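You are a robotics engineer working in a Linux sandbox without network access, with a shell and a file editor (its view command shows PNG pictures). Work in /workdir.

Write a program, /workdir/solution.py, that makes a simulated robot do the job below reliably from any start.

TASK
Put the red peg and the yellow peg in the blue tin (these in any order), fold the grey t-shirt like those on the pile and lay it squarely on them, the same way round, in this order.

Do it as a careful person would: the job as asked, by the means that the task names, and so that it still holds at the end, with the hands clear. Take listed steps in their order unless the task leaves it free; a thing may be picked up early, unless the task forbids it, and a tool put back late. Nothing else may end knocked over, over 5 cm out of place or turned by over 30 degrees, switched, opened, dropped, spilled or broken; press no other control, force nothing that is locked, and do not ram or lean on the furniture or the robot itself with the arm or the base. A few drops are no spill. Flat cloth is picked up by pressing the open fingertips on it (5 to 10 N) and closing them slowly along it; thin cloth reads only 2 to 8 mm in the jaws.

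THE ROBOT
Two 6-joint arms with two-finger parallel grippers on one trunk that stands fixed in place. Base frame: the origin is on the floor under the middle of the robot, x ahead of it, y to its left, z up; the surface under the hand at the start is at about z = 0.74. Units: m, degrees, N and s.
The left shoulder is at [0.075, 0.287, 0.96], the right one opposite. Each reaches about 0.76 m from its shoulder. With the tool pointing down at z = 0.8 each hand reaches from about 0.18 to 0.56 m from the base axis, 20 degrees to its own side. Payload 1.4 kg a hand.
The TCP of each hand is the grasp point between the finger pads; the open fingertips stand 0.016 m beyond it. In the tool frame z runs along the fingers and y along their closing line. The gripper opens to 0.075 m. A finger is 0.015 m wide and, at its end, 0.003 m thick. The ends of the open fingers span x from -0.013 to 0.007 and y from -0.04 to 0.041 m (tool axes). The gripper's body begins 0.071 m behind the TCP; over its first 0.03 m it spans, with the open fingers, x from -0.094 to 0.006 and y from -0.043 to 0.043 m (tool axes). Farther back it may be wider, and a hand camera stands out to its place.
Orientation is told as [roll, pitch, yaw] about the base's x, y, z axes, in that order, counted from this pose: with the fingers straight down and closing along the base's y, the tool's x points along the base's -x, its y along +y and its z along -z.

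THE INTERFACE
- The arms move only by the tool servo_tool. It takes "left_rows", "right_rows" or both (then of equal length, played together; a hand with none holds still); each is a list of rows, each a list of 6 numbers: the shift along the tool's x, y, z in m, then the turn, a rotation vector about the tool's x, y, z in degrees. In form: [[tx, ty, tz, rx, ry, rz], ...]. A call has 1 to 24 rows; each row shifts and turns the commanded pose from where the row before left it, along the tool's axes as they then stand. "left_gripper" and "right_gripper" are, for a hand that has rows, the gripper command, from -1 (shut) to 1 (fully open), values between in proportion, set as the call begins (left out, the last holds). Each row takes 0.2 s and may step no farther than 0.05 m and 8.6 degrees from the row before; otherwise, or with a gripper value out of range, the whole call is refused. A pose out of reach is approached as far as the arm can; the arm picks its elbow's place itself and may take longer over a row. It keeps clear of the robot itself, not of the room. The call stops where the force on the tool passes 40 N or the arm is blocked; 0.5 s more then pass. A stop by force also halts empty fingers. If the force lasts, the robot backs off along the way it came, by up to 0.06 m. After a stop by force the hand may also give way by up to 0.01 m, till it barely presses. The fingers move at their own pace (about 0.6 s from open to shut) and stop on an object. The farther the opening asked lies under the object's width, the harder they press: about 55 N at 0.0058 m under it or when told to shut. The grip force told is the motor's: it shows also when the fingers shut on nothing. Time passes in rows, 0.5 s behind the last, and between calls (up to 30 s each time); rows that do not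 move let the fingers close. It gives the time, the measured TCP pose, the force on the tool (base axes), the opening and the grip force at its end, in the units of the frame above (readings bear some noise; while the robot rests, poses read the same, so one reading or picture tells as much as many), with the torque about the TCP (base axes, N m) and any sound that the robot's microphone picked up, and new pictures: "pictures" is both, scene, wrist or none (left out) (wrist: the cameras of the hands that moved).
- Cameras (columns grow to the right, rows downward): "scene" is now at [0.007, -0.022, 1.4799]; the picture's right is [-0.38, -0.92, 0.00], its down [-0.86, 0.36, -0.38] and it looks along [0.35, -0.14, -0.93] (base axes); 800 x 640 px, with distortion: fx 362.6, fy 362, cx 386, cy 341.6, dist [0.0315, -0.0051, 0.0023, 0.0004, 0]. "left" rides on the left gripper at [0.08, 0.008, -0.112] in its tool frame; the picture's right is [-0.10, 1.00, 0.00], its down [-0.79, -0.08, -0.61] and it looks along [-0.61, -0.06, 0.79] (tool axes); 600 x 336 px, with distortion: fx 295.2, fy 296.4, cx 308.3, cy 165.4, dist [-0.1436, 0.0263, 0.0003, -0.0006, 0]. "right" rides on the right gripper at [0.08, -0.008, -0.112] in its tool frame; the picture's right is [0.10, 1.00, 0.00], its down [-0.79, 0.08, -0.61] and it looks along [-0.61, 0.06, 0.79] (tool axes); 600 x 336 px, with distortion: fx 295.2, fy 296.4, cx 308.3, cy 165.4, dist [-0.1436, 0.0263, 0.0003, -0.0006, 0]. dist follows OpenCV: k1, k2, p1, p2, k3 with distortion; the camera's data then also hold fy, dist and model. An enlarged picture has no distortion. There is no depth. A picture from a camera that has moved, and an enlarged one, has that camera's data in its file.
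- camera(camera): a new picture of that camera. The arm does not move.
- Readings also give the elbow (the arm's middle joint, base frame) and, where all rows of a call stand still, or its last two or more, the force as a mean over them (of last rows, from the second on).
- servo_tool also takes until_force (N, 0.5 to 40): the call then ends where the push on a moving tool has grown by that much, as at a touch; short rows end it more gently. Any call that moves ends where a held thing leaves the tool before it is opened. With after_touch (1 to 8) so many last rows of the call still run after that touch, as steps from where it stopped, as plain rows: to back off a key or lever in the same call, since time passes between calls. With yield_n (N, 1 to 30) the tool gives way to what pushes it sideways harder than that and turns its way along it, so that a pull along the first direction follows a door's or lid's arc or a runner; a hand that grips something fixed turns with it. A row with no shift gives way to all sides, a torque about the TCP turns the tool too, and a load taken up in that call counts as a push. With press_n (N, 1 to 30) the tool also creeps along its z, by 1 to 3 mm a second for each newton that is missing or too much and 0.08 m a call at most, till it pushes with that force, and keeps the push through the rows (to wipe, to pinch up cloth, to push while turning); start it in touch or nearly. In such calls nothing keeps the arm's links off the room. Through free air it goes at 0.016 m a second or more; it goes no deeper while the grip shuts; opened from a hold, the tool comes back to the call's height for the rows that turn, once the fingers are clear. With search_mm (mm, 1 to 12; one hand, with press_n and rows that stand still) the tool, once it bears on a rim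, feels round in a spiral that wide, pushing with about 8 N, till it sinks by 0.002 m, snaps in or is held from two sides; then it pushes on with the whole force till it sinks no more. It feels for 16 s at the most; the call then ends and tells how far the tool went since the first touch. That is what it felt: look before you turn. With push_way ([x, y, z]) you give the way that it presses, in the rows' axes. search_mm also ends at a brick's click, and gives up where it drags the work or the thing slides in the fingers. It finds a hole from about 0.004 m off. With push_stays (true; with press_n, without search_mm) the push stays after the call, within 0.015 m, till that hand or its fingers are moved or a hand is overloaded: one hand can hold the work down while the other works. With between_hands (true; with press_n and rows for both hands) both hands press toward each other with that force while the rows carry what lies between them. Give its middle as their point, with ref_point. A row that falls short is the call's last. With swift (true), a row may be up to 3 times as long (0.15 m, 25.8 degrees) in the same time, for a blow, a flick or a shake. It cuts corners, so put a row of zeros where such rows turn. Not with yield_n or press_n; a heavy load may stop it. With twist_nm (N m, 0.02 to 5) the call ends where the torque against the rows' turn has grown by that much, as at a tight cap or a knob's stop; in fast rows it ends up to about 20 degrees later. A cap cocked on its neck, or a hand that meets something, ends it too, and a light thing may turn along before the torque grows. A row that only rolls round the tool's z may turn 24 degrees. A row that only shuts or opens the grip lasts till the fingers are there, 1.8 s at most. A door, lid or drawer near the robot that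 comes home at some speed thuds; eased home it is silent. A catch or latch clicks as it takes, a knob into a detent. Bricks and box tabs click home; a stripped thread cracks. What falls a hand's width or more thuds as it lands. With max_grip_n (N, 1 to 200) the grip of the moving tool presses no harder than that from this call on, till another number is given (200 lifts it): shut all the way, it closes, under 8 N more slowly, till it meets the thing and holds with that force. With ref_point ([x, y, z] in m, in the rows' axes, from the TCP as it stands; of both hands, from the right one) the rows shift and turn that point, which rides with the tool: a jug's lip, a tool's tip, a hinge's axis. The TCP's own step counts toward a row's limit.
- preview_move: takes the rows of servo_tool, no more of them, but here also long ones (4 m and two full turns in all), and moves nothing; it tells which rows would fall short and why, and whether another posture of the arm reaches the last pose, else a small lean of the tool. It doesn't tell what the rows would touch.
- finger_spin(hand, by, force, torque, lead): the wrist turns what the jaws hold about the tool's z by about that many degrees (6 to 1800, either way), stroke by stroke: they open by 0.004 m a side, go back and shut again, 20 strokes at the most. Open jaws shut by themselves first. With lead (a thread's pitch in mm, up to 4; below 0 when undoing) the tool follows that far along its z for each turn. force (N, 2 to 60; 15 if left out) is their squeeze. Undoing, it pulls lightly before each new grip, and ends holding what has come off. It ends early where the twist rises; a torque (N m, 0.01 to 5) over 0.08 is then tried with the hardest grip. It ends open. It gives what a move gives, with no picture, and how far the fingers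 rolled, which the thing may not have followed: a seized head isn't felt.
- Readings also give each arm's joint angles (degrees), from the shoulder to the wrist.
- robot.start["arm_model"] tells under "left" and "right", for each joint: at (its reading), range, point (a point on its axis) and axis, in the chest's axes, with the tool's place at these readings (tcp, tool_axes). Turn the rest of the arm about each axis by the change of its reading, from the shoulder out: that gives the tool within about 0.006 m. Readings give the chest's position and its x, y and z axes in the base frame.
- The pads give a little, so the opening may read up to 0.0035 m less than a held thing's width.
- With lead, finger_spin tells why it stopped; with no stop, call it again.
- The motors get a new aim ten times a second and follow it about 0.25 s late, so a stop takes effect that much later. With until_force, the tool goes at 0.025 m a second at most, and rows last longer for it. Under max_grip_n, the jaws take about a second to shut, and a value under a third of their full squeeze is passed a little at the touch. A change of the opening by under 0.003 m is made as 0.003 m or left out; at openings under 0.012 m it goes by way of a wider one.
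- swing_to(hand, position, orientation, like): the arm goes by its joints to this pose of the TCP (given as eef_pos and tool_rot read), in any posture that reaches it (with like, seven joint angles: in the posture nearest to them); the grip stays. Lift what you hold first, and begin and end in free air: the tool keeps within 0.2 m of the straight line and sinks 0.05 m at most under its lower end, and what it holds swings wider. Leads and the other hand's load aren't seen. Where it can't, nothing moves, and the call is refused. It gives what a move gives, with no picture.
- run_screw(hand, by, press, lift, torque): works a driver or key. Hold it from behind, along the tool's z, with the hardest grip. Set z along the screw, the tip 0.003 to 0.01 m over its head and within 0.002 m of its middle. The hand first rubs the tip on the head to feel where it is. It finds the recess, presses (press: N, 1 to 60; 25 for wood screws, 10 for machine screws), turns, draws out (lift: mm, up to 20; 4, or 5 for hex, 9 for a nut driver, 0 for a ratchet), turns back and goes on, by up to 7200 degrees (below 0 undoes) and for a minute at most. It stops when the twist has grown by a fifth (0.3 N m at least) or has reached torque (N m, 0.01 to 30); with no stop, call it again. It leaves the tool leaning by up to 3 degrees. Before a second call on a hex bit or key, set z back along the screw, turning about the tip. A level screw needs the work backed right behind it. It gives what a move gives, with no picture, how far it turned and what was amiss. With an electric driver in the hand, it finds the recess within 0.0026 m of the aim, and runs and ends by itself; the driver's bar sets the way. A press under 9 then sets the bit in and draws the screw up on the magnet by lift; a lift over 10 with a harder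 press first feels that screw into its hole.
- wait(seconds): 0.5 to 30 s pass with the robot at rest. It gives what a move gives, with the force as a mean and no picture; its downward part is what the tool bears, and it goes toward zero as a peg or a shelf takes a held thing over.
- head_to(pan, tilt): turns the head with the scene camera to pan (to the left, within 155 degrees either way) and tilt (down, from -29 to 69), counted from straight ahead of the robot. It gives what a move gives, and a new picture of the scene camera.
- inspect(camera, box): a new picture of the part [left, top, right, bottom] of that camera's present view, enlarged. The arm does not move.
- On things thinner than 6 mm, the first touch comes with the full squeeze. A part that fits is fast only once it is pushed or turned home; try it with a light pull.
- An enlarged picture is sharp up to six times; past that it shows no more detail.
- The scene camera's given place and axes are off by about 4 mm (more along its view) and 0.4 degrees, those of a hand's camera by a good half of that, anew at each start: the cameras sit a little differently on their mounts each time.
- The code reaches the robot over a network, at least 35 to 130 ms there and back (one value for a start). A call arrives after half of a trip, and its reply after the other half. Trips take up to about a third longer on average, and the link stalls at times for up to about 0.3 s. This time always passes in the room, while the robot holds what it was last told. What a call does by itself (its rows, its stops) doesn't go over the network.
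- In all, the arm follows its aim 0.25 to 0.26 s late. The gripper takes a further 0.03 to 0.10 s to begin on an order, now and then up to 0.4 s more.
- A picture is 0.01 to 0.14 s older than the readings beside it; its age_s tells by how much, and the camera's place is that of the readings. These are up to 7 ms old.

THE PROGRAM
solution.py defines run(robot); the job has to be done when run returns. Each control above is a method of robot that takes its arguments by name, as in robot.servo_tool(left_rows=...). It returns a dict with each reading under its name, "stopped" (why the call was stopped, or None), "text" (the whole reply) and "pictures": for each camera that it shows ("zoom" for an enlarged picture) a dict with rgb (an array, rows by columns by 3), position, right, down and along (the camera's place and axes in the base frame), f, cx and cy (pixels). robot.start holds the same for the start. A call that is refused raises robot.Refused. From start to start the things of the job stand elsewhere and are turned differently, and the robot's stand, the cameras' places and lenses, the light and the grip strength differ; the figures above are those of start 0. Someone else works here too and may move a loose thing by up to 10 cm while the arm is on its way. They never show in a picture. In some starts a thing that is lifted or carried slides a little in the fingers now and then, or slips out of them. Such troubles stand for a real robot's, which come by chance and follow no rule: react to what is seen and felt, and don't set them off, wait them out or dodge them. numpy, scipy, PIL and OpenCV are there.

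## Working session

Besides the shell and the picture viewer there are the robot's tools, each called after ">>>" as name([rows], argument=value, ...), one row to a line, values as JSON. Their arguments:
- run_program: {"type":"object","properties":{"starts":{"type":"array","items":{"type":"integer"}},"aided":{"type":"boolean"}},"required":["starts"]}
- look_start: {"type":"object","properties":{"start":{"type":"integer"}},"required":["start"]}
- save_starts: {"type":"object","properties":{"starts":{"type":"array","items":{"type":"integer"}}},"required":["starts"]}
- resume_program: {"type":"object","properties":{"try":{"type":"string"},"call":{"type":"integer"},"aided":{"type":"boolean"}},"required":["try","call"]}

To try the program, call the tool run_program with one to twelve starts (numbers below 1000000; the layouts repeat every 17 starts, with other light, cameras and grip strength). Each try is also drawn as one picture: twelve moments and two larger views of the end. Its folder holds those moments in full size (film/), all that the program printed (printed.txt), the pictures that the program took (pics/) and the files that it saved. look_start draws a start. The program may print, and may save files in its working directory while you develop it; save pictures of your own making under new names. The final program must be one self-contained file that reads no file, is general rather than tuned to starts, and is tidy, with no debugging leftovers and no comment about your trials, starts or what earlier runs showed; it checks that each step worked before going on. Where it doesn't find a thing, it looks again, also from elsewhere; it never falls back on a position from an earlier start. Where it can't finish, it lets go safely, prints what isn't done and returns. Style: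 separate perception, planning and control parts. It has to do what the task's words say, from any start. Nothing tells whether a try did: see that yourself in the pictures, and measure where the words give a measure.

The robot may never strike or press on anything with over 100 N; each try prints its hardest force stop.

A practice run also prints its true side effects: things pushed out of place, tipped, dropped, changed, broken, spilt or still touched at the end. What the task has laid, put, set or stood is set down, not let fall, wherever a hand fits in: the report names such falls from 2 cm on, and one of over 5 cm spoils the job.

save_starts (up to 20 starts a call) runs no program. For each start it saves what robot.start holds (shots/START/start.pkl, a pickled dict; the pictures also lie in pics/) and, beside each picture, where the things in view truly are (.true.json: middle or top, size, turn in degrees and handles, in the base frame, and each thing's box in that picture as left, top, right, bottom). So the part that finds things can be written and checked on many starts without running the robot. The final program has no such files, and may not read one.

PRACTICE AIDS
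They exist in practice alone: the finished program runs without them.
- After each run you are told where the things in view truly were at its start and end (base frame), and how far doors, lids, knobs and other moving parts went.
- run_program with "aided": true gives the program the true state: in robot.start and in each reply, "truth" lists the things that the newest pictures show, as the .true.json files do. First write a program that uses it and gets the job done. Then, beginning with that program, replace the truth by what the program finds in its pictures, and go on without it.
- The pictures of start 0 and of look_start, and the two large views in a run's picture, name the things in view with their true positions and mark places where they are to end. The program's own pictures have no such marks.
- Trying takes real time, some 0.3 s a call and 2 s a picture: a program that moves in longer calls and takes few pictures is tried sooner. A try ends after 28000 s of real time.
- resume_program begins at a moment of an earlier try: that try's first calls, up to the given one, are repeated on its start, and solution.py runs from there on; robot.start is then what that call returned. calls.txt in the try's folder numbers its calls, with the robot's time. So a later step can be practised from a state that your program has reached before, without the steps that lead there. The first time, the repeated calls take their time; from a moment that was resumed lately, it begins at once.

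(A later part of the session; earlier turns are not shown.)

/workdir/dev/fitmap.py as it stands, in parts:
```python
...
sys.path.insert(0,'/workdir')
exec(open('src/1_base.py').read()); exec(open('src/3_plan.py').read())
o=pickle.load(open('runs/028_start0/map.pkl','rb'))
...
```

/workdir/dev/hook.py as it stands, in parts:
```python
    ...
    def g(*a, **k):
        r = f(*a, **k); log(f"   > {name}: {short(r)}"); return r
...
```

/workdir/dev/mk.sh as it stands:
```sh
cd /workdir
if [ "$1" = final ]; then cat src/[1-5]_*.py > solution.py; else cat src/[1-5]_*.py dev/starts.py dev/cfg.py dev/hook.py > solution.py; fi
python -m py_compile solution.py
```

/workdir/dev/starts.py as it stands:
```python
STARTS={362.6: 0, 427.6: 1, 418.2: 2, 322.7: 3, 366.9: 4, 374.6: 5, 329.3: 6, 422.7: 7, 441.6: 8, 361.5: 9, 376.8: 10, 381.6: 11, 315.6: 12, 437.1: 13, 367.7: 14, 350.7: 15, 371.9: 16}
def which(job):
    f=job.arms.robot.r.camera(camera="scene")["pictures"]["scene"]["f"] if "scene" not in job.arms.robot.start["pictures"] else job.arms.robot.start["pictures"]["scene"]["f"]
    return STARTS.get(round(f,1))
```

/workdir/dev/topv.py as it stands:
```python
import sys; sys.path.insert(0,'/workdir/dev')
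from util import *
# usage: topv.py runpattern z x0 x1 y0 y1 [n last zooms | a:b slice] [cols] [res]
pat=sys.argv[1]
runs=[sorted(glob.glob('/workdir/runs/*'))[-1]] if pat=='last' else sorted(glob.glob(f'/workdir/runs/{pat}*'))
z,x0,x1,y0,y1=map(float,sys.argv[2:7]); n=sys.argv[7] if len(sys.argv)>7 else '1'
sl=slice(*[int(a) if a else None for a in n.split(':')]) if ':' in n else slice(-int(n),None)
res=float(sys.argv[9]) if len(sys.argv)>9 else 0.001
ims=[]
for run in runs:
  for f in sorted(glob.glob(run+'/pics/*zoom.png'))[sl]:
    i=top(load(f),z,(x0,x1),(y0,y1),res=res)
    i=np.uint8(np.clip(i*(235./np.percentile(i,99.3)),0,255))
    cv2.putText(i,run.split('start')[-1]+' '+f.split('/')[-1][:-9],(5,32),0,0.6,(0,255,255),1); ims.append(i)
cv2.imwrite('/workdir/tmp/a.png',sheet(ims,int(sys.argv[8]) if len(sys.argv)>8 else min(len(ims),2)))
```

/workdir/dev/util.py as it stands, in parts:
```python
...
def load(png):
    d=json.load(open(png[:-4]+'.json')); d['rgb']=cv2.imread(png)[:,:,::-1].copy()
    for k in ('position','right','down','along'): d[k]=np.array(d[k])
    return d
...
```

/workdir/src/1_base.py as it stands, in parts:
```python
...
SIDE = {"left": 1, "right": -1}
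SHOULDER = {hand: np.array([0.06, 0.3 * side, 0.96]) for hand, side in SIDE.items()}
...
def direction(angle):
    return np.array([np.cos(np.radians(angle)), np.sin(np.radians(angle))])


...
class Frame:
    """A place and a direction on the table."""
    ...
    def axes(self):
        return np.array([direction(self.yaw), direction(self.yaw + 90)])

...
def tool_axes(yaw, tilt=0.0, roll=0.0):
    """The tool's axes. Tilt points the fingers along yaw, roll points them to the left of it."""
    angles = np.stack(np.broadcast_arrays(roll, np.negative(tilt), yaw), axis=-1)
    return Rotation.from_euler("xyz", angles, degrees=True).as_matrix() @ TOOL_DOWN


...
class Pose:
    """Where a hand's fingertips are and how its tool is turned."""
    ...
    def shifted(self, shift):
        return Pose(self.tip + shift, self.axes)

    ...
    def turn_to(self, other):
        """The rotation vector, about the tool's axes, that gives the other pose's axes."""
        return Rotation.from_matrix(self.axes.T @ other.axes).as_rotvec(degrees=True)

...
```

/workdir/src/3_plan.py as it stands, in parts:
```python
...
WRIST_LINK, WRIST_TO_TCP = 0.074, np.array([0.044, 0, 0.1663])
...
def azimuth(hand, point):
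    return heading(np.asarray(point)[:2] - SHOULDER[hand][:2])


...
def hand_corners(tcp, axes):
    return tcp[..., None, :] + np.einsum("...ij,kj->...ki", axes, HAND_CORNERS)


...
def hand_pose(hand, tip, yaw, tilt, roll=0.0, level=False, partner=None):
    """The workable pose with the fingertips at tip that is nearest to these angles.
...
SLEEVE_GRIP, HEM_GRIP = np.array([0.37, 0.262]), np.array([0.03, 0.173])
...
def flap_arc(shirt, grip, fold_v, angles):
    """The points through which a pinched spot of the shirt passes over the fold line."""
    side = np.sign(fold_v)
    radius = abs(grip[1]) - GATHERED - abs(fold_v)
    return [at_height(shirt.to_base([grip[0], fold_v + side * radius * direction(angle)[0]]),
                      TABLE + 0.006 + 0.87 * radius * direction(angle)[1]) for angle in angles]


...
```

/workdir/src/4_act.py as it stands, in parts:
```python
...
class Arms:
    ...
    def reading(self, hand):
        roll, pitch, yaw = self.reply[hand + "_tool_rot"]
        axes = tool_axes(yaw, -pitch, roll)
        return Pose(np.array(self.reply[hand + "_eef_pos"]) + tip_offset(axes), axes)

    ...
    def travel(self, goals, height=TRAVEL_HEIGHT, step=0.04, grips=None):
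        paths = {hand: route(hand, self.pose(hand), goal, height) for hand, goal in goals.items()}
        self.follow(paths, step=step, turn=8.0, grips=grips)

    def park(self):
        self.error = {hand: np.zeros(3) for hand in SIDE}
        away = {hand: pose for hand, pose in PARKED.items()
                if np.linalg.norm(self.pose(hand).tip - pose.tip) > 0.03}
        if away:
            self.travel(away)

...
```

```bash
cd /workdir; for s in 0 7; do sed -n '/== 3/,/== end/p' runs/029_start$s/log.txt | cut -c1-200 | grep -v " P $" | grep -v "^ *[0-9]* *0.0 " | tail -n +4; done;  sed -n '/== 3/,/== end/p' runs/029_start1/log.txt | cut -c1-200 | grep -v " P $" | grep -v "^ *[0-9]* *0.0 " | tail -n +4; python dev/topv.py 029_start1 0.748 0.15 0.8 -0.35 0.2 -7:-1 3 0.0012
```

```text
      T ('grey t-shirt', [[0.248, -0.202, 0.742], [0.25, 0.035, 0.769], [0.616, -0.049, 0.766], [0.636, -0.283, 0.742]], [0.723, -0.005, 0.742], 0.777)
   > find_half_folded_shirt: (Frame([ 0.2395 -0.0263],1.2), Outline(area 0.1388), [0.0833 0.0959])
 71  124.1 servo l24 [ 0.26  -0.19   0.827] [-51.  13.  -1.] F[-0.  0.  1.] w39.5 g0 
 72  124.9 servo l1 [ 0.261 -0.195  0.793] [-51.  13.  -1.] F[-0.  0.  1.] w39.5 g0 
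   > hand_error: [-0.0017  0.0019 -0.0015]
 74  130.3 servo r24 [ 0.611 -0.284  0.853] [14. 22. -0.] F[-2.  1. -0.] w39.8 g0 
      ! right hand out of reach, approached as far as the arm can: row 22 (row 22: the arm would meet the other arm; short by 0.005 m and 1.0 degrees)
 75  131.1 servo r2 [ 0.609 -0.284  0.851] [14. 22. -0.] F[1. 0. 1.] w39.8 g0 
      ! right hand out of reach, approached as far as the arm can: row 1 (row 1: the arm would meet the other arm; short by 0.031 m and 1.0 degrees)
SETBACK the right hand did not get where it was sent
== end; after call 75; tin=Box([0.6236 0.1638],-10.5,[0.104 0.094]) shirt=Frame([ 0.2395 -0.0263],1.2) bundle=None pile=None
   > find_half_folded_shirt: (Frame([ 0.2324 -0.1015],1.0), Outline(area 0.1377), [0.087  0.1007])
 70  115.9 servo l24 [ 0.299 -0.226  0.87 ] [-60.  29.  -1.] F[-2.  4.  0.] w40.2 g0 
 71  117.3 servo l4 [ 0.244 -0.266  0.79 ] [-66.  28.  -1.] F[-0.  0.  0.] w40.2 g0 
   > hand_error: [-0.0059  0.0074 -0.0081]
 73  122.8 servo r23 [ 0.598 -0.372  0.854] [12. 22. -0.] F[-4.  1. -0.] w39.9 g0 
      ! right hand out of reach, approached as far as the arm can: row 21 (row 21: the arm would meet the other arm; short by 0.019 m and 2.0 degrees)
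 74  123.7 servo r2 [ 0.597 -0.371  0.854] [12. 22. -0.] F[-2.  0.  1.] w39.9 g0 
      ! right hand out of reach, approached as far as the arm can: row 1 (row 1: the arm would meet the other arm; short by 0.032 m and 1.0 degrees)
SETBACK the right hand did not get where it was sent
== end; after call 74; tin=Box([0.6874 0.0779],-23.4,[0.104 0.094]) shirt=Frame([ 0.2324 -0.1015],1.0) bundle=None pile=None
      T ('grey t-shirt', [[0.258, -0.189, 0.742], [0.245, 0.031, 0.758], [0.617, -0.051, 0.753], [0.646, -0.267, 0.742]], [0.727, 0.013, 0.742], 0.762)
   > find_half_folded_shirt: (Frame([ 0.2441 -0.0013],2.5), Outline(area 0.1412), [0.097  0.0982])
 75  130.8 servo l24 [ 0.268 -0.166  0.787] [-51.  18.   0.] F[-0.  0.  1.] w40.3 g0 
   > hand_error: [-0.0036  0.0108 -0.0058]
 77  136.5 servo r24 [ 0.612 -0.245  0.82 ] [14. 20.  1.] F[ 2. -2. -1.] w40.3 g0 
 78  137.3 servo r1 [ 0.614 -0.244  0.788] [14. 20.  1.] F[-1. -0.  0.] w40.3 g0 
   > hand_error: [-0.0005  0.0035 -0.0021]
 80  138.6 servo l3 [ 0.284 -0.182  0.757] [-50.  20.  -0.] F[-2.  3.  0.] w40.3 g0 
 84  143.5 servo l1 [ 0.29  -0.185  0.746] [-50.  21.   1.] F[-0. -1.  8.] w1.9 g49 
 85  144.8 servo r3 [ 0.626 -0.25   0.754] [15. 22. -0.] F[1. 0. 0.] w40.3 g0 
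 89  154.0 servo r1 [ 0.631 -0.245  0.742] [15. 23.  1.] F[-2.  1.  9.] w4.2 g14 
 90  159.6 servo l23 [ 0.272 -0.049  0.747] [ 34. -15. -29.] F[-0. -0.  2.] w1.5 g50 r23 [0.609 0.016 0.755] [30. 38. -1.] F[-0.  0.  1.] w3.8 g13 
 91  160.3 servo l1 [ 0.279 -0.054  0.753] [ 35. -16. -30.] F[ 1.  0. -2.] w1.5 g50 r1 [0.613 0.021 0.758] [30. 39. -0.] F[ 5.  2. -1.] w3.8 g13 
 92  161.4 servo l1 [ 0.282 -0.056  0.754] [ 36. -16. -30.] F[ 1. -1. -1.] w27.7 g0 r1 [0.614 0.023 0.759] [30. 40. -0.] F[ 5.  4. -0.] w27.7 g0 
 93  162.9 servo l4 [ 0.287 -0.038  0.822] [ 36. -15. -32.] F[ 1.  0. -2.] w27.7 g0 r4 [0.618 0.048 0.832] [32. 42. -0.] F[ 1.  0. -0.] w27.7 g0 
== 4 fold its hem up; after call 93; tin=Box([0.6111 0.22  ],-12.6,[0.104 0.094]) shirt=Frame([ 0.2441 -0.0013],2.5) bundle=Box([ 0.4828 -0.0009],2.5,[0.477 0.215]) pile=None
 94  168.3 servo l24 [0.34  0.328 0.948] [25.  2. -9.] F[2. 0. 1.] w27.7 g0 r24 [ 0.281 -0.602  0.943] [-53.  20.  -1.] F[ 2. -2.  1.] w27.7 g0 
 95  170.5 servo l8 [0.256 0.42  0.989] [20.  9.  0.] F[ 1.  0. -0.] w27.7 g0 r8 [ 0.06  -0.567  0.978] [-89.  11.  -1.] F[ 0. -1. -1.] w27.7 g0 
      T ('grey t-shirt', [[0.269, -0.062, 0.751], [0.244, 0.026, 0.756], [0.612, -0.065, 0.751], [0.623, 0.026, 0.769]], [0.72, -0.007, 0.742], 0.771)
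   > find_bundle: (Box([ 0.4792 -0.0072],1.9,[0.4684 0.2025]), Outline(area 0.0948))
 97  175.3 servo l19 [0.233 0.066 0.794] [-87.  21.   3.] F[ 0. -0.  2.] w39.5 g0 
   > hand_error: [-0.0033  0.0122 -0.0047]
 99  180.9 servo r24 [ 0.267 -0.119  0.86 ] [84. 24. -3.] F[0. 1. 1.] w39.9 g0 
100  182.1 servo r3 [ 0.247 -0.099  0.791] [91. 24. -2.] F[-0.  0.  0.] w39.9 g0 
   > hand_error: [-0.0025 -0.0031 -0.0075]
102  183.5 servo l3 [0.236 0.046 0.765] [-89.  23.   4.] F[-1.  0.  2.] w39.5 g0 
106  187.9 servo l1 [0.242 0.04  0.746] [-88.  24.   5.] F[2. 1. 7.] w1.5 g49 
107  189.2 servo r3 [ 0.26  -0.095  0.769] [92. 25. -4.] F[-0.  1.  2.] w39.9 g0 
112  199.3 servo r1 [ 0.265 -0.089  0.745] [93. 26. -6.] F[ 0. -1.  6.] w3.8 g8 
113  202.7 servo l13 [0.261 0.054 1.008] [-82.  25.  -0.] F[-2.  1. -1.] w1.5 g50 r13 [ 0.266 -0.094  1.01 ] [88. 25. -0.] F[-2. -1. -2.] w3.4 g7 
      T ('grey t-shirt', [[0.281, -0.06, 1.013], [0.244, 0.04, 1.005], [0.467, -0.097, 0.752], [0.467, -0.002, 0.769]], [0.572, -0.029, 0.742], 1.021)
   > find_neck: 0.08620026648523638
115  207.5 servo l18 [0.542 0.072 0.771] [-82.  29.  -9.] F[ 2. -2.  0.] w1.5 g50 r18 [ 0.544 -0.095  0.769] [81. 31.  9.] F[ 3.  0. -0.] w3.4 g8 
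116  208.4 servo l1 [0.554 0.068 0.779] [-84.  31.  -6.] F[-4.  1.  1.] w1.5 g50 r1 [ 0.564 -0.085  0.781] [83. 34.  5.] F[-3. -0.  0.] w3.4 g8 
117  209.8 servo l1 [0.557 0.067 0.78 ] [-84.  32.  -6.] F[-5.  1.  0.] w28.5 g0 r1 [ 0.561 -0.085  0.778] [83. 33.  6.] F[ 6.  1. -1.] w27.7 g0 
118  211.2 servo l4 [0.553 0.078 0.844] [-83.  32.  -6.] F[ 1. -1. -0.] w28.5 g0 r4 [ 0.563 -0.093  0.844] [83. 34.  5.] F[-0.  1.  0.] w27.7 g0 
== 5 turn it round; after call 118; tin=Box([0.6111 0.22  ],-12.6,[0.104 0.094]) shirt=Frame([ 0.2441 -0.0013],2.5) bundle=Box([ 0.4614 -0.0078],1.9,[0.244 0.215]) pile=None
119  216.6 servo l24 [0.306 0.416 0.971] [ 5. 13. -1.] F[1. 0. 0.] w28.5 g0 r24 [ 0.147 -0.599  0.96 ] [-65.  13.  -1.] F[ 1. -3.  1.] w27.7 g0 
120  218.0 servo l4 [0.256 0.424 0.989] [19. 10. -0.] F[1. 2. 0.] w28.5 g0 r4 [ 0.072 -0.576  0.976] [-87.  10.  -1.] F[-0. -1. -1.] w27.7 g0 
      T ('grey t-shirt', [[0.577, -0.05, 0.745], [0.553, 0.091, 0.749], [0.466, -0.097, 0.751], [0.469, 0.006, 0.762]], [0.572, -0.029, 0.742], 0.778)
   > find_bundle: (Box([ 0.4517 -0.0222],7.5,[0.2323 0.2259]), Outline(area 0.0516))
122  224.0 servo r24 [ 0.484 -0.117  0.871] [-58.   1.   0.] F[-5. -1. -0.] w74.9 g0 
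123  225.6 servo r5 [ 0.451 -0.027  0.792] [-55.  -0.  -1.] F[-1. -0.  1.] w74.9 g0 
128  237.0 servo r3 [ 0.376 -0.048  0.802] [128.  -0.  -1.] F[-0.  1. -1.] w74.9 g0 
129  242.4 servo r24 [ 0.273 -0.534  0.932] [-19.   6.  -1.] F[ 1. -2.  0.] w74.9 g0 
130  245.2 servo r11 [ 0.076 -0.578  0.971] [-87.  10.  -1.] F[-0. -2.  1.] w74.9 g0 
      T ('grey t-shirt', [[0.262, -0.019, 0.745], [0.259, -0.161, 0.748], [0.378, 0.008, 0.751], [0.355, -0.098, 0.751]], [0.264, -0.04, 0.742], 0.776)
   > find_bundle: (Box([ 0.373 -0.055],176.6,[0.2393 0.2296]), Outline(area 0.0540))
== 6 turn it face up; after call 131; tin=Box([0.6111 0.22  ],-12.6,[0.104 0.094]) shirt=Frame([ 0.2441 -0.0013],2.5) bundle=Box([ 0.373 -0.055],176.6,[0.2393 0.2296]) pile=None
   > find_bundle: (Box([ 0.3729 -0.0551],176.5,[0.2395 0.2295]), Outline(area 0.0540))
133  250.2 servo l19 [0.493 0.05  0.794] [-47.  23.  -5.] F[-1. -0.  1.] w36.5 g0 
   > hand_error: [-0.0037 -0.001  -0.0036]
135  255.9 servo r24 [ 0.489 -0.183  0.861] [35. 24.  4.] F[-4. -1.  0.] w35.7 g0 
136  257.1 servo r3 [ 0.487 -0.148  0.795] [40. 23.  5.] F[-0. -1.  1.] w35.7 g0 
   > hand_error: None
138  258.5 servo l3 [0.499 0.045 0.764] [-48.  25.  -4.] F[0. 0. 1.] w36.5 g0 
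142  262.8 servo l1 [0.506 0.045 0.742] [-49.  25.  -3.] F[-3.  3.  6.] w0.0 g35 
143  264.0 servo l2 [0.491 0.036 0.755] [-49.  25.  -6.] F[ 2. -0. -1.] w36.1 g0 
147  268.4 servo l1 [0.499 0.046 0.742] [-49.  25.  -3.] F[-2.  2.  5.] w0.0 g39 
148  269.5 servo l2 [0.488 0.033 0.755] [-48.  25.  -5.] F[ 3. -1. -1.] w36.1 g0 
152  273.9 servo l1 [0.493 0.041 0.742] [-48.  25.  -3.] F[-2.  2.  7.] w0.0 g38 
SETBACK the left hand got no hold of the shirt
== end; after call 152; tin=Box([0.6111 0.22  ],-12.6,[0.104 0.094]) shirt=Frame([ 0.2441 -0.0013],2.5) bundle=Box([ 0.3729 -0.0551],176.5,[0.2395 0.2295]) pile=None
```

View /workdir/tmp/a.png

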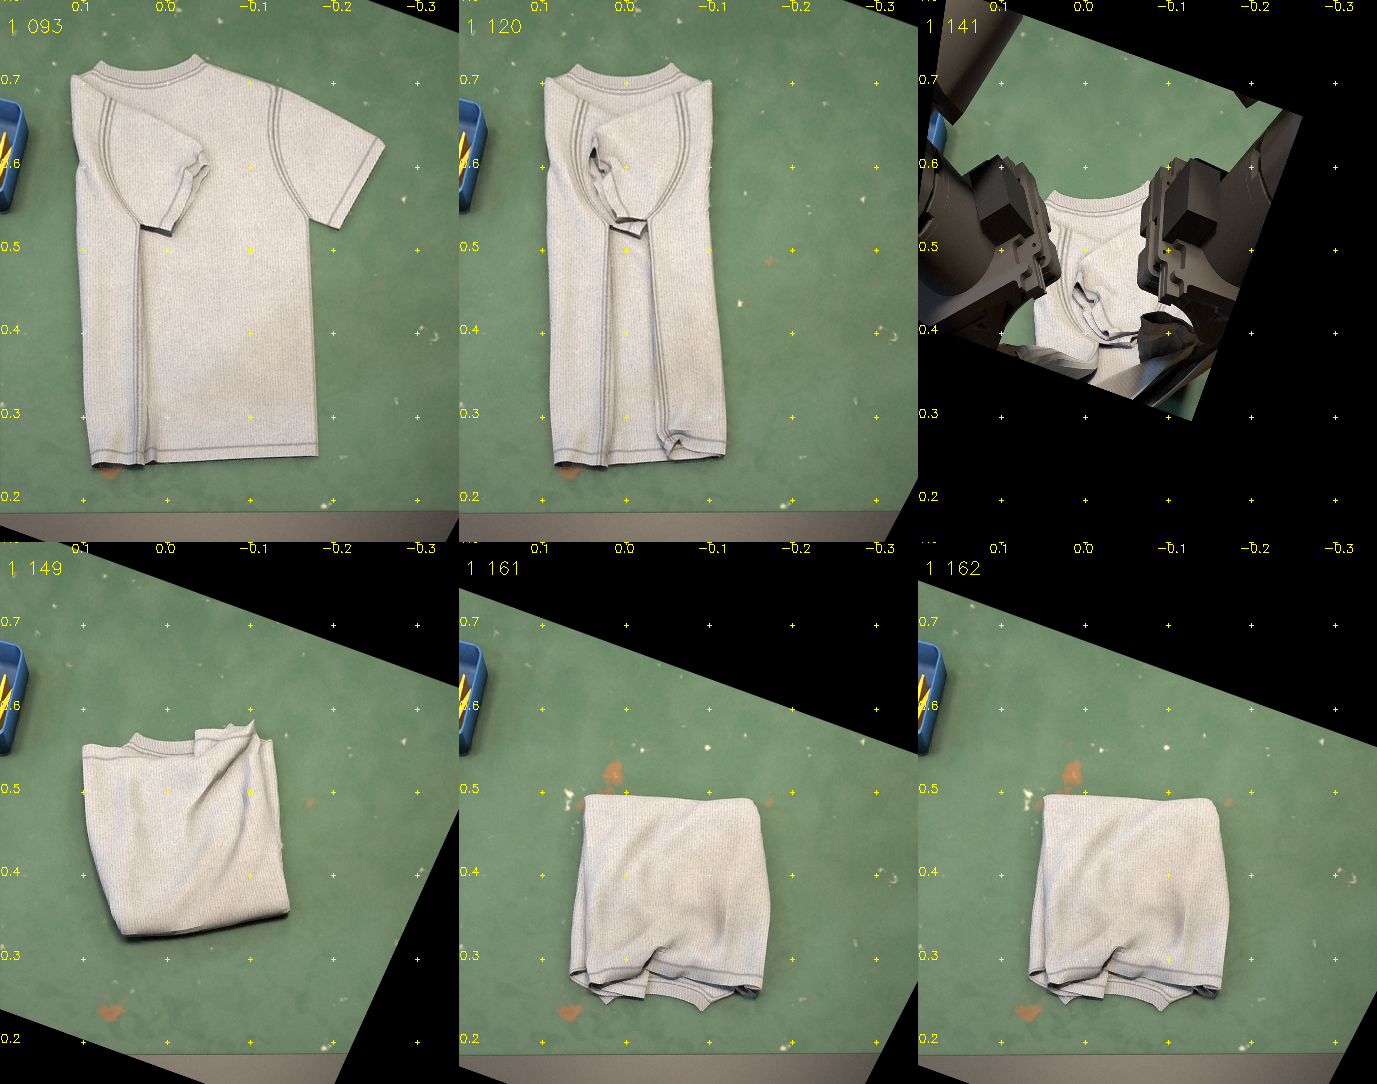

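```bash
cd /workdir && sed -n '/^102 /,/^112 /p;/^138 /,/^142 /p' runs/029_start1/log.txt | cut -c1-200; sed -n '105,107p;112,113p' runs/029_start1/calls.txt | cut -c1-400; grep -h -B1 " [lr]1 .* g[0-9]* $" runs/02[79]*/log.txt | grep -v "^--" | awk '{print}' | python3 -c "
import sys,re
L=sys.stdin.read().split('\n')
for a,b in zip(L,L[1:]):
    if a.rstrip().endswith('P') and re.search(r'w(\d\.\d) g',b) and ' l1 ' in b or (a.rstrip().endswith('P') and ' r1 ' in b and re.search(r'w(\d\.\d) g',b)):
        print(round(float(b.split()[1])-float(a.split()[1]),1), re.search(r'F\[.*',a).group(0),'|',b[17:])
" | cut -c1-150
```

```text
102  183.5 servo l3 [0.236 0.046 0.765] [-89.  23.   4.] F[-1.  0.  2.] w39.5 g0 
103  184.9 servo l4 [0.236 0.044 0.746] [-88.  23.   4.] F[0. 0. 6.] w39.5 g0 P 
104  185.9 servo l2 [0.237 0.044 0.745] [-88.  23.   4.] F[-2.  3. 12.] w39.5 g0 P 
105  186.9 servo l1 [0.242 0.041 0.746] [-88.  24.   5.] F[-0.  2.  6.] w11.8 g0 P 
106  187.9 servo l1 [0.242 0.04  0.746] [-88.  24.   5.] F[2. 1. 7.] w1.5 g49 
107  189.2 servo r3 [ 0.26  -0.095  0.769] [92. 25. -4.] F[-0.  1.  2.] w39.9 g0 
108  190.6 servo r4 [ 0.259 -0.095  0.747] [92. 25. -4.] F[ 0. -0.  1.] w39.9 g0 P 
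109  191.6 servo r2 [ 0.26  -0.093  0.743] [92. 25. -4.] F[-2. -3. 15.] w39.5 g0 P 
110  192.6 servo r2 [ 0.261 -0.092  0.745] [92. 26. -5.] F[0. 0. 3.] w39.9 g0 P 
111  193.7 servo r1 [ 0.264 -0.09   0.745] [93. 26. -5.] F[-1. -1.  6.] w12.2 g2 P 
112  199.3 servo r1 [ 0.265 -0.089  0.745] [93. 26. -6.] F[ 0. -1.  6.] w3.8 g8 
138  258.5 servo l3 [0.499 0.045 0.764] [-48.  25.  -4.] F[0. 0. 1.] w36.5 g0 
139  260.0 servo l4 [0.5   0.043 0.744] [-49.  25.  -4.] F[-2.  2.  4.] w36.5 g0 P 
140  261.0 servo l2 [0.5   0.043 0.743] [-49.  25.  -4.] F[-5.  4.  9.] w36.5 g0 P 
141  262.0 servo l1 [0.504 0.044 0.743] [-49.  25.  -3.] F[1. 1. 9.] w12.5 g0 P 
142  262.8 servo l1 [0.506 0.045 0.742] [-49.  25.  -3.] F[-3.  3.  6.] w0.0 g35 
105 186.9 s servo_tool
106 187.9 s servo_tool
107 189.2 s servo_tool
112 199.3 s servo_tool
113 202.7 s servo_tool
5.5 F[ 1. -1. 12.] w11.9 g0 P  | l1 [0.564 0.075 0.741] [-18.  21.  -0.] F[-5.  1.  8.] w3.6 g10 
5.6 F[2. 1. 8.] w12.1 g1 P  | r1 [ 0.207 -0.012  0.738] [ -1. -28.   1.] F[ 1. -0.  7.] w4.4 g12 
5.7 F[-4. -0.  7.] w12.4 g0 P  | r1 [ 0.584 -0.302  0.741] [15. 24.  1.] F[ 0. -0.  9.] w3.7 g6 
1.2 F[ 1. -2. 10.] w12.4 g0 P  | l1 [ 0.24  -0.209  0.749] [-70.  17.   0.] F[-1.  0.  8.] w1.8 g55 
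1.0 F[ 1. -1.  1.] w11.8 g0 P  | l1 [0.226 0.008 0.753] [-100.   34.    7.] F[-2.  0.  1.] w0.0 g42 
5.6 F[0. 0. 4.] w10.9 g2 P  | l1 [0.231 0.008 0.745] [-100.   34.    7.] F[-0.  1.  6.] w4.8 g16 
5.6 F[-1. -3. 14.] w9.5 g1 P  | r1 [ 0.236 -0.115  0.743] [102.  36.  -9.] F[-1. -2. 10.] w4.7 g10 
5.6 F[-2.  0.  8.] w11.6 g4 P  | l1 [ 0.544 -0.039  0.746] [-51.  29.  -9.] F[ 0. -0.  9.] w6.2 g28 
5.6 F[-4. -0.  9.] w10.4 g2 P  | r1 [ 0.507 -0.202  0.743] [34. 15.  9.] F[-1.  1.  8.] w4.1 g17 
5.5 F[ 2. -0.  9.] w11.7 g1 P  | l1 [0.569 0.171 0.744] [-17.  21.  -1.] F[-3. -0.  5.] w3.1 g9 
5.6 F[-1. -3.  8.] w10.4 g2 P  | r1 [0.217 0.096 0.742] [ -1. -28.   1.] F[2. 3. 8.] w3.9 g16 
1.3 F[-4.  1.  5.] w12.2 g1 P  | l1 [0.564 0.029 0.741] [-18.  21.  -1.] F[-4.  2.  5.] w2.1 g54 
5.6 F[ 0. -0.  7.] w10.3 g2 P  | r1 [ 0.208 -0.053  0.738] [ -1. -28.   0.] F[3. 0. 7.] w3.3 g14 
1.1 F[-5.  1.  4.] w12.0 g0 P  | l1 [0.664 0.129 0.747] [-18.  32.  -0.] F[-4.  1.  4.] w1.7 g59 
5.6 F[-2. -3.  6.] w12.2 g2 P  | r1 [0.298 0.051 0.739] [ -1. -24.  -1.] F[4. 1. 8.] w4.2 g9 
5.6 F[ 1. -1. 11.] w11.9 g1 P  | l1 [0.564 0.078 0.741] [-18.  21.  -1.] F[-4.  0.  8.] w3.6 g10 
5.6 F[2. 0. 8.] w10.4 g2 P  | r1 [ 0.208 -0.013  0.738] [ -1. -28.   0.] F[ 1. -2.  8.] w4.0 g18 
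5.6 F[ 3. -1. 11.] w11.8 g0 P  | l1 [0.616 0.13  0.743] [-17.  22.  -1.] F[ 3. -1.  8.] w3.4 g8 
5.6 F[1. 0. 7.] w12.2 g1 P  | r1 [0.256 0.051 0.741] [ -1. -27.  -1.] F[ 1. -1.  7.] w3.4 g12 
1.2 F[-1.  4.  5.] w12.2 g1 P  | l1 [ 0.29  -0.185  0.746] [-50.  21.   1.] F[-0. -1.  8.] w1.9 g49 
5.6 F[ 2.  0. 12.] w10.6 g1 P  | r1 [ 0.631 -0.245  0.742] [15. 23.  1.] F[-2.  1.  9.] w4.2 g14 
1.0 F[-0.  2.  6.] w11.8 g0 P  | l1 [0.242 0.04  0.746] [-88.  24.   5.] F[2. 1. 7.] w1.5 g49 
5.6 F[-1. -1.  6.] w12.2 g2 P  | r1 [ 0.265 -0.089  0.745] [93. 26. -6.] F[ 0. -1.  6.] w3.8 g8 
0.8 F[1. 1. 9.] w12.5 g0 P  | l1 [0.506 0.045 0.742] [-49.  25.  -3.] F[-3.  3.  6.] w0.0 g35 
1.0 F[-3.  3.  6.] w11.8 g0 P  | l1 [0.499 0.046 0.742] [-49.  25.  -3.] F[-2.  2.  5.] w0.0 g39 
1.0 F[-0.  1.  6.] w11.8 g0 P  | l1 [0.493 0.041 0.742] [-48.  25.  -3.] F[-2.  2.  7.] w0.0 g38 
5.5 F[-1. -0.  8.] w9.9 g2 P  | l1 [0.569 0.175 0.744] [-17.  21.  -1.] F[-0. -1.  8.] w3.1 g16 
1.0 F[2. 1. 7.] w12.2 g2 P  | r1 [0.222 0.092 0.742] [ -1. -27.   1.] F[-1. -2.  7.] w1.8 g52 
5.6 F[ 0. -0.  6.] w12.2 g1 P  | r1 [ 0.252 -0.159  0.738] [ -1. -28.   0.] F[-1. -2.  6.] w3.6 g18 
1.0 F[ 0. -0. 11.] w12.2 g4 P  | r1 [ 0.604 -0.249  0.74 ] [15. 23. -0.] F[-5. -1.  7.] w0.0 g38 
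1.0 F[1. 1. 8.] w12.5 g4 P  | r1 [ 0.598 -0.247  0.74 ] [15. 22. -1.] F[ 1.  1. 11.] w0.0 g36 
0.9 F[ 2. -0.  8.] w12.2 g2 P  | r1 [ 0.596 -0.238  0.74 ] [15. 22. -0.] F[-3. -2.  5.] w0.0 g39 
5.6 F[-5.  2.  4.] w11.7 g0 P  | l1 [0.565 0.029 0.741] [-17.  21.  -1.] F[-1.  0.  5.] w3.3 g10 
1.3 F[-0. -1.  8.] w12.2 g1 P  | r1 [ 0.211 -0.058  0.738] [  0. -27.   1.] F[1. 0. 8.] w1.9 g54 
1.1 F[-3.  0.  6.] w12.0 g0 P  | l1 [0.666 0.128 0.746] [-18.  32.  -0.] F[-6.  1.  6.] w1.7 g59 
5.5 F[-3. -4.  6.] w11.8 g2 P  | r1 [0.3   0.054 0.739] [ -1. -24.  -0.] F[-1. -2.  7.] w4.4 g18 
5.6 F[1. 1. 8.] w12.3 g0 P  | r1 [ 0.303 -0.173  0.736] [ -1. -27.   1.] F[1. 2. 8.] w4.2 g9 
0.9 F[-1. -0.  8.] w12.2 g3 P  | r1 [ 0.653 -0.257  0.742] [15. 27.  1.] F[-7. -1.  6.] w0.0 g43 
0.8 F[-5. -1.  6.] w11.8 g0 P  | r1 [ 0.649 -0.25   0.742] [15. 26.  1.] F[-5. -0.  5.] w0.0 g45 
1.0 F[2. 0. 8.] w12.5 g4 P  | r1 [ 0.642 -0.247  0.742] [14. 25.  1.] F[-3. -1.  5.] w0.0 g45 
5.6 F[ 2. -1. 11.] w10.3 g0 P  | l1 [0.569 0.072 0.741] [-17.  21.  -1.] F[ 0. -1. 10.] w3.4 g16 
5.5 F[ 1. -2.  6.] w12.0 g0 P  | r1 [ 0.211 -0.011  0.744] [ -1. -27.  -0.] F[ 2. -1.  7.] w3.4 g7 
5.5 F[ 2.  1. 12.] w12.0 g1 P  | r1 [ 0.248 -0.213  0.745] [ -1. -28.   1.] F[-0.  1.  9.] w4.3 g12 
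1.0 F[-6.  0.  7.] w12.0 g2 P  | r1 [ 0.598 -0.308  0.733] [15. 23.  1.] F[-3.  0.  8.] w0.0 g44 
0.9 F[-2. -0.  7.] w11.8 g0 P  | r1 [ 0.594 -0.301  0.733] [15. 23.  1.] F[-3.  1.  4.] w0.0 g45 
0.9 F[-0.  1. 10.] w12.0 g2 P  | r1 [ 0.585 -0.3    0.734] [15. 21.  0.] F[-0.  3. 10.] w0.0 g45 
```

```bash
cd /workdir && cp dev/cfg.py dev/cfg_flip.py && cat > dev/cfg.py <<'EOF'
TRACE=""
WATCH=()
STEPS=()
TWIST_X=0.37
def SETUP(job):
    arms=job.arms; arms.park(); rng=np.random.default_rng(0); out=[]
    arms.travel({"left":Pose(np.array([0.33,0.0,0.85]),tool_axes(-55,25)),"right":Pose(np.array([0.58,-0.33,0.85]),tool_axes(15,22))})
    now={h:arms.reading(h) for h in SIDE}
    for k in range(300):
        X=rng.uniform(0.225,0.27); Y=rng.uniform(-0.13,0.01)
        if k<150:
            r=hand_pose("right",[X+0.37,Y-0.262,0.74],rng.uniform(10,40),rng.uniform(18,35),level=True)
            a=hand_pose("left",[X+0.03,Y-0.173,0.74],rng.uniform(-90,-40),rng.uniform(15,42),level=True)
        else:
            t=rng.uniform(20,170); sh=Frame(np.array([X,Y]),0.); f=t/170
            r=hand_pose("right",flap_arc(sh,SLEEVE_GRIP,-0.105,[t])[0],15+15*f,22+18*f)
            a=hand_pose("left",flap_arc(sh,HEM_GRIP,-0.095,[t])[0],-65+100*f+rng.uniform(-15,15),30-45*f+rng.uniform(-8,8),-30*f+rng.uniform(-10,10))
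        b=a.shifted([0,-0.1,0]); a=a.shifted([0.0,0.1,0])
        def rows(*P): return [np.r_[(q.tcp-p.tcp)@p.axes,p.turn_to(q)].tolist() for p,q in zip(P,P[1:])]
        try: t=arms.robot.r.preview_move(left_rows=rows(now["left"],a.shifted([0.03,0,0.03]),a,b),right_rows=rows(now["right"],r,r,r))["text"]
        except Exception as e: t=str(e)
        out.append((a.tip,a.axes,r.tip,r.axes,t))
    pickle.dump(out,open("map.pkl","wb"))
def FINISH(job): pass
EOF
sh dev/mk.sh
```

```text
(no output)
```

>>> run_program(starts=[3], aided=true)

```text
start 3: the program crashed; ended at 43 s after 304 calls; force stops 0; side effects: none; picture: runs/030_start3/film.png
truly, at the start (base frame, m): red peg middle [0.313, 0.151, 0.748], turned -85.0 degrees; peg tin top [0.655, 0.287, 0.744], turned -95.0 degrees; yellow peg middle [0.406, 0.149, 0.748], turned -92.0 degrees; grey t-shirt middle [0.444, -0.08, 0.742], its own corners (two of the hem, then the upper outer ends) [[0.184, -0.262, 0.742], [0.184, 0.102, 0.743], [0.571, 0.195, 0.743], [0.571, -0.355, 0.743]], the middle of its top edge [0.668, -0.08, 0.742], 100% lying open; hessian middle [0.332, 0.434, 0.759], its own corners [[0.314, 0.543, 0.743], [0.346, 0.446, 0.743], [0.417, 0.336, 0.743], [0.229, 0.419, 0.743]], 35% lying open; short fence middle [0.53, 0.47, 0.758], turned -90.0 degrees; blue tin middle [0.655, 0.287, 0.757], turned -95.0 degrees; short fence middle [0.58, 0.47, 0.758], turned -90.0 degrees
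truly, at the end (base frame, m): red peg middle [0.313, 0.151, 0.748], turned -85.0 degrees; peg tin top [0.655, 0.287, 0.744], turned -95.0 degrees; yellow peg middle [0.406, 0.149, 0.748], turned -92.0 degrees; grey t-shirt middle [0.444, -0.08, 0.742], its own corners (two of the hem, then the upper outer ends) [[0.184, -0.262, 0.742], [0.184, 0.102, 0.743], [0.571, 0.195, 0.743], [0.571, -0.355, 0.743]], the middle of its top edge [0.668, -0.08, 0.742], 100% lying open; hessian middle [0.332, 0.434, 0.759], its own corners [[0.314, 0.543, 0.743], [0.346, 0.446, 0.743], [0.417, 0.336, 0.743], [0.229, 0.419, 0.743]], 35% lying open; folded grey t-shirt middle [0.34, -0.455, 0.771], turned -88.0 degrees; folded grey t-shirt middle [0.349, -0.461, 0.75], turned -91.0 degrees; short fence middle [0.53, 0.47, 0.758], turned -90.0 degrees; short fence middle [0.58, 0.47, 0.758], turned -90.0 degrees; blue tin middle [0.655, 0.287, 0.757], turned -95.0 degrees
Traceback (most recent call last):
  File "solution.py", line 1445, in run
    job.arms.park(); FINISH(job)
    ~~~~~~~~~~~~~^^
  File "solution.py", line 1006, in park
    self.travel(away)
    ~~~~~~~~~~~^^^^^^
  File "solution.py", line 999, in travel
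    self.follow(paths, step=step, turn=8.0, grips=grips)
    ~~~~~~~~~~~^^^^^^^^^^^^^^^^^^^^^^^^^^^^^^^^^^^^^^^^^
  File "solution.py", line 980, in follow
    done = self._play({hand: rows[hand] + [[0] * 6] * rest for hand in rows}, grips, **options)
  File "solution.py", line 951, in _play
    raise Setback(f"a move was stopped ({self.reply['stopped']})")
<run_path>.Setback: a move was stopped (stopped in row 19 (right hand): the arm was blocked; the commanded pose is now the measured one)
```

```bash
cd /workdir && cat > dev/fitarm.py <<'EOF'
import pickle,glob,re,sys,numpy as np
exec(open('src/1_base.py').read()); exec(open('src/3_plan.py').read())
o=pickle.load(open('runs/030_start3/map.pkl','rb'))
from collections import Counter
print(Counter(re.sub(r'[0-9]+\.[0-9]+','',r[4])[:90] for r in o))
D=[]
for k,(at,aa,rt,ra,t) in enumerate(o):
    m=re.search(r"left hand would fall short: row 3 \(row 3: the arm would meet the other arm; short by ([0-9.]+) m",t)
    if not m: continue
    a=Pose(at+[0,-0.2+float(m.group(1)),0],aa); r=Pose(rt,ra)
    wl=a.tcp-a.axes@WRIST_TO_TCP; wr=r.tcp-r.axes@WRIST_TO_TCP
    n=direction(azimuth('right',wr)+90); g=lambda p:(p[...,:2]-SHOULDER['right'][:2])@n
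    top=wl-a.axes[:,2]*0.074
    D.append((k,*a.angles,g(wl),g(top),g(hand_corners(a.tcp,a.axes)).min(),wl[2],0.1-float(m.group(1))))
D=np.array(D); np.set_printoptions(precision=3,suppress=True,linewidth=200)
for sel in (D[:,0]<150,D[:,0]>=150):
    print(sel.sum()); print(np.percentile(D[sel],[0,10,50,90,100],axis=0))
print(D[np.argsort(-D[:,5])[:8]]); print(D[np.argsort(-D[:,4])[:8]])
EOF
python dev/fitarm.py
```

```text
Counter({'every row is in reach': 86, 'left hand would fall short: row 3 (row 3: the arm is stretched; short by  m and  degrees; ': 85, 'left hand would fall short: row 3 (row 3: the arm would meet the other arm; short by  m an': 65, "left hand would fall short: row 3 (row 3: the arm can't take that pose from this posture; ": 64})
47
[[  0.    -86.367  20.179  -0.      0.075   0.107  -0.047   0.91   -0.007]
 [ 16.6   -76.953  22.838  -0.      0.084   0.116  -0.026   0.918  -0.003]
 [ 75.    -61.214  29.916   0.      0.099   0.129  -0.012   0.923   0.012]
 [134.4   -49.738  35.433   0.      0.111   0.141   0.006   0.928   0.07 ]
 [148.    -46.188  41.616   0.      0.119   0.15    0.019   0.929   0.095]]
18
[[159.    -65.639  -2.89  -15.855   0.05    0.068  -0.06    0.949  -0.011]
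 [173.2   -60.18   -1.28  -14.416   0.053   0.069  -0.041   0.954  -0.001]
 [252.5   -29.299  17.631  -9.837   0.083   0.108  -0.019   0.968   0.064]
 [291.2     0.102  25.878   2.254   0.11    0.13    0.007   0.984   0.093]
 [295.      4.847  28.646   3.747   0.116   0.151   0.012   0.986   0.097]]
[[254.    -65.639  27.45   -9.248   0.116   0.151   0.01    0.949   0.063]
 [129.    -84.413  31.353   0.      0.112   0.15    0.005   0.922   0.002]
 [ 55.    -81.832  38.852   0.      0.105   0.149  -0.012   0.914   0.034]
 [ 57.    -77.68   30.508   0.      0.11    0.147   0.003   0.923   0.039]
 [ 26.    -70.961  34.604   0.      0.11    0.147  -0.006   0.919   0.009]
 [145.    -57.087  26.104   0.      0.119   0.146   0.01    0.926   0.019]
 [109.    -75.362  25.82    0.      0.107   0.138   0.007   0.926   0.045]
 [ 34.    -65.001  35.091   0.      0.101   0.138  -0.016   0.918   0.054]]
[[145.    -57.087  26.104   0.      0.119   0.146   0.01    0.926   0.019]
 [254.    -65.639  27.45   -9.248   0.116   0.151   0.01    0.949   0.063]
 [ 19.    -47.934  22.801   0.      0.116   0.135   0.013   0.928  -0.007]
 [ 33.    -56.374  20.268   0.      0.115   0.135   0.013   0.929  -0.006]
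 [129.    -84.413  31.353   0.      0.112   0.15    0.005   0.922   0.002]
 [201.    -56.152  25.204   2.533   0.112   0.135   0.006   0.959  -0.011]
 [ 52.    -53.694  24.562   0.      0.111   0.134   0.005   0.927  -0.005]
 [142.    -58.394  27.128   0.      0.11    0.137   0.001   0.926  -0.003]]
```

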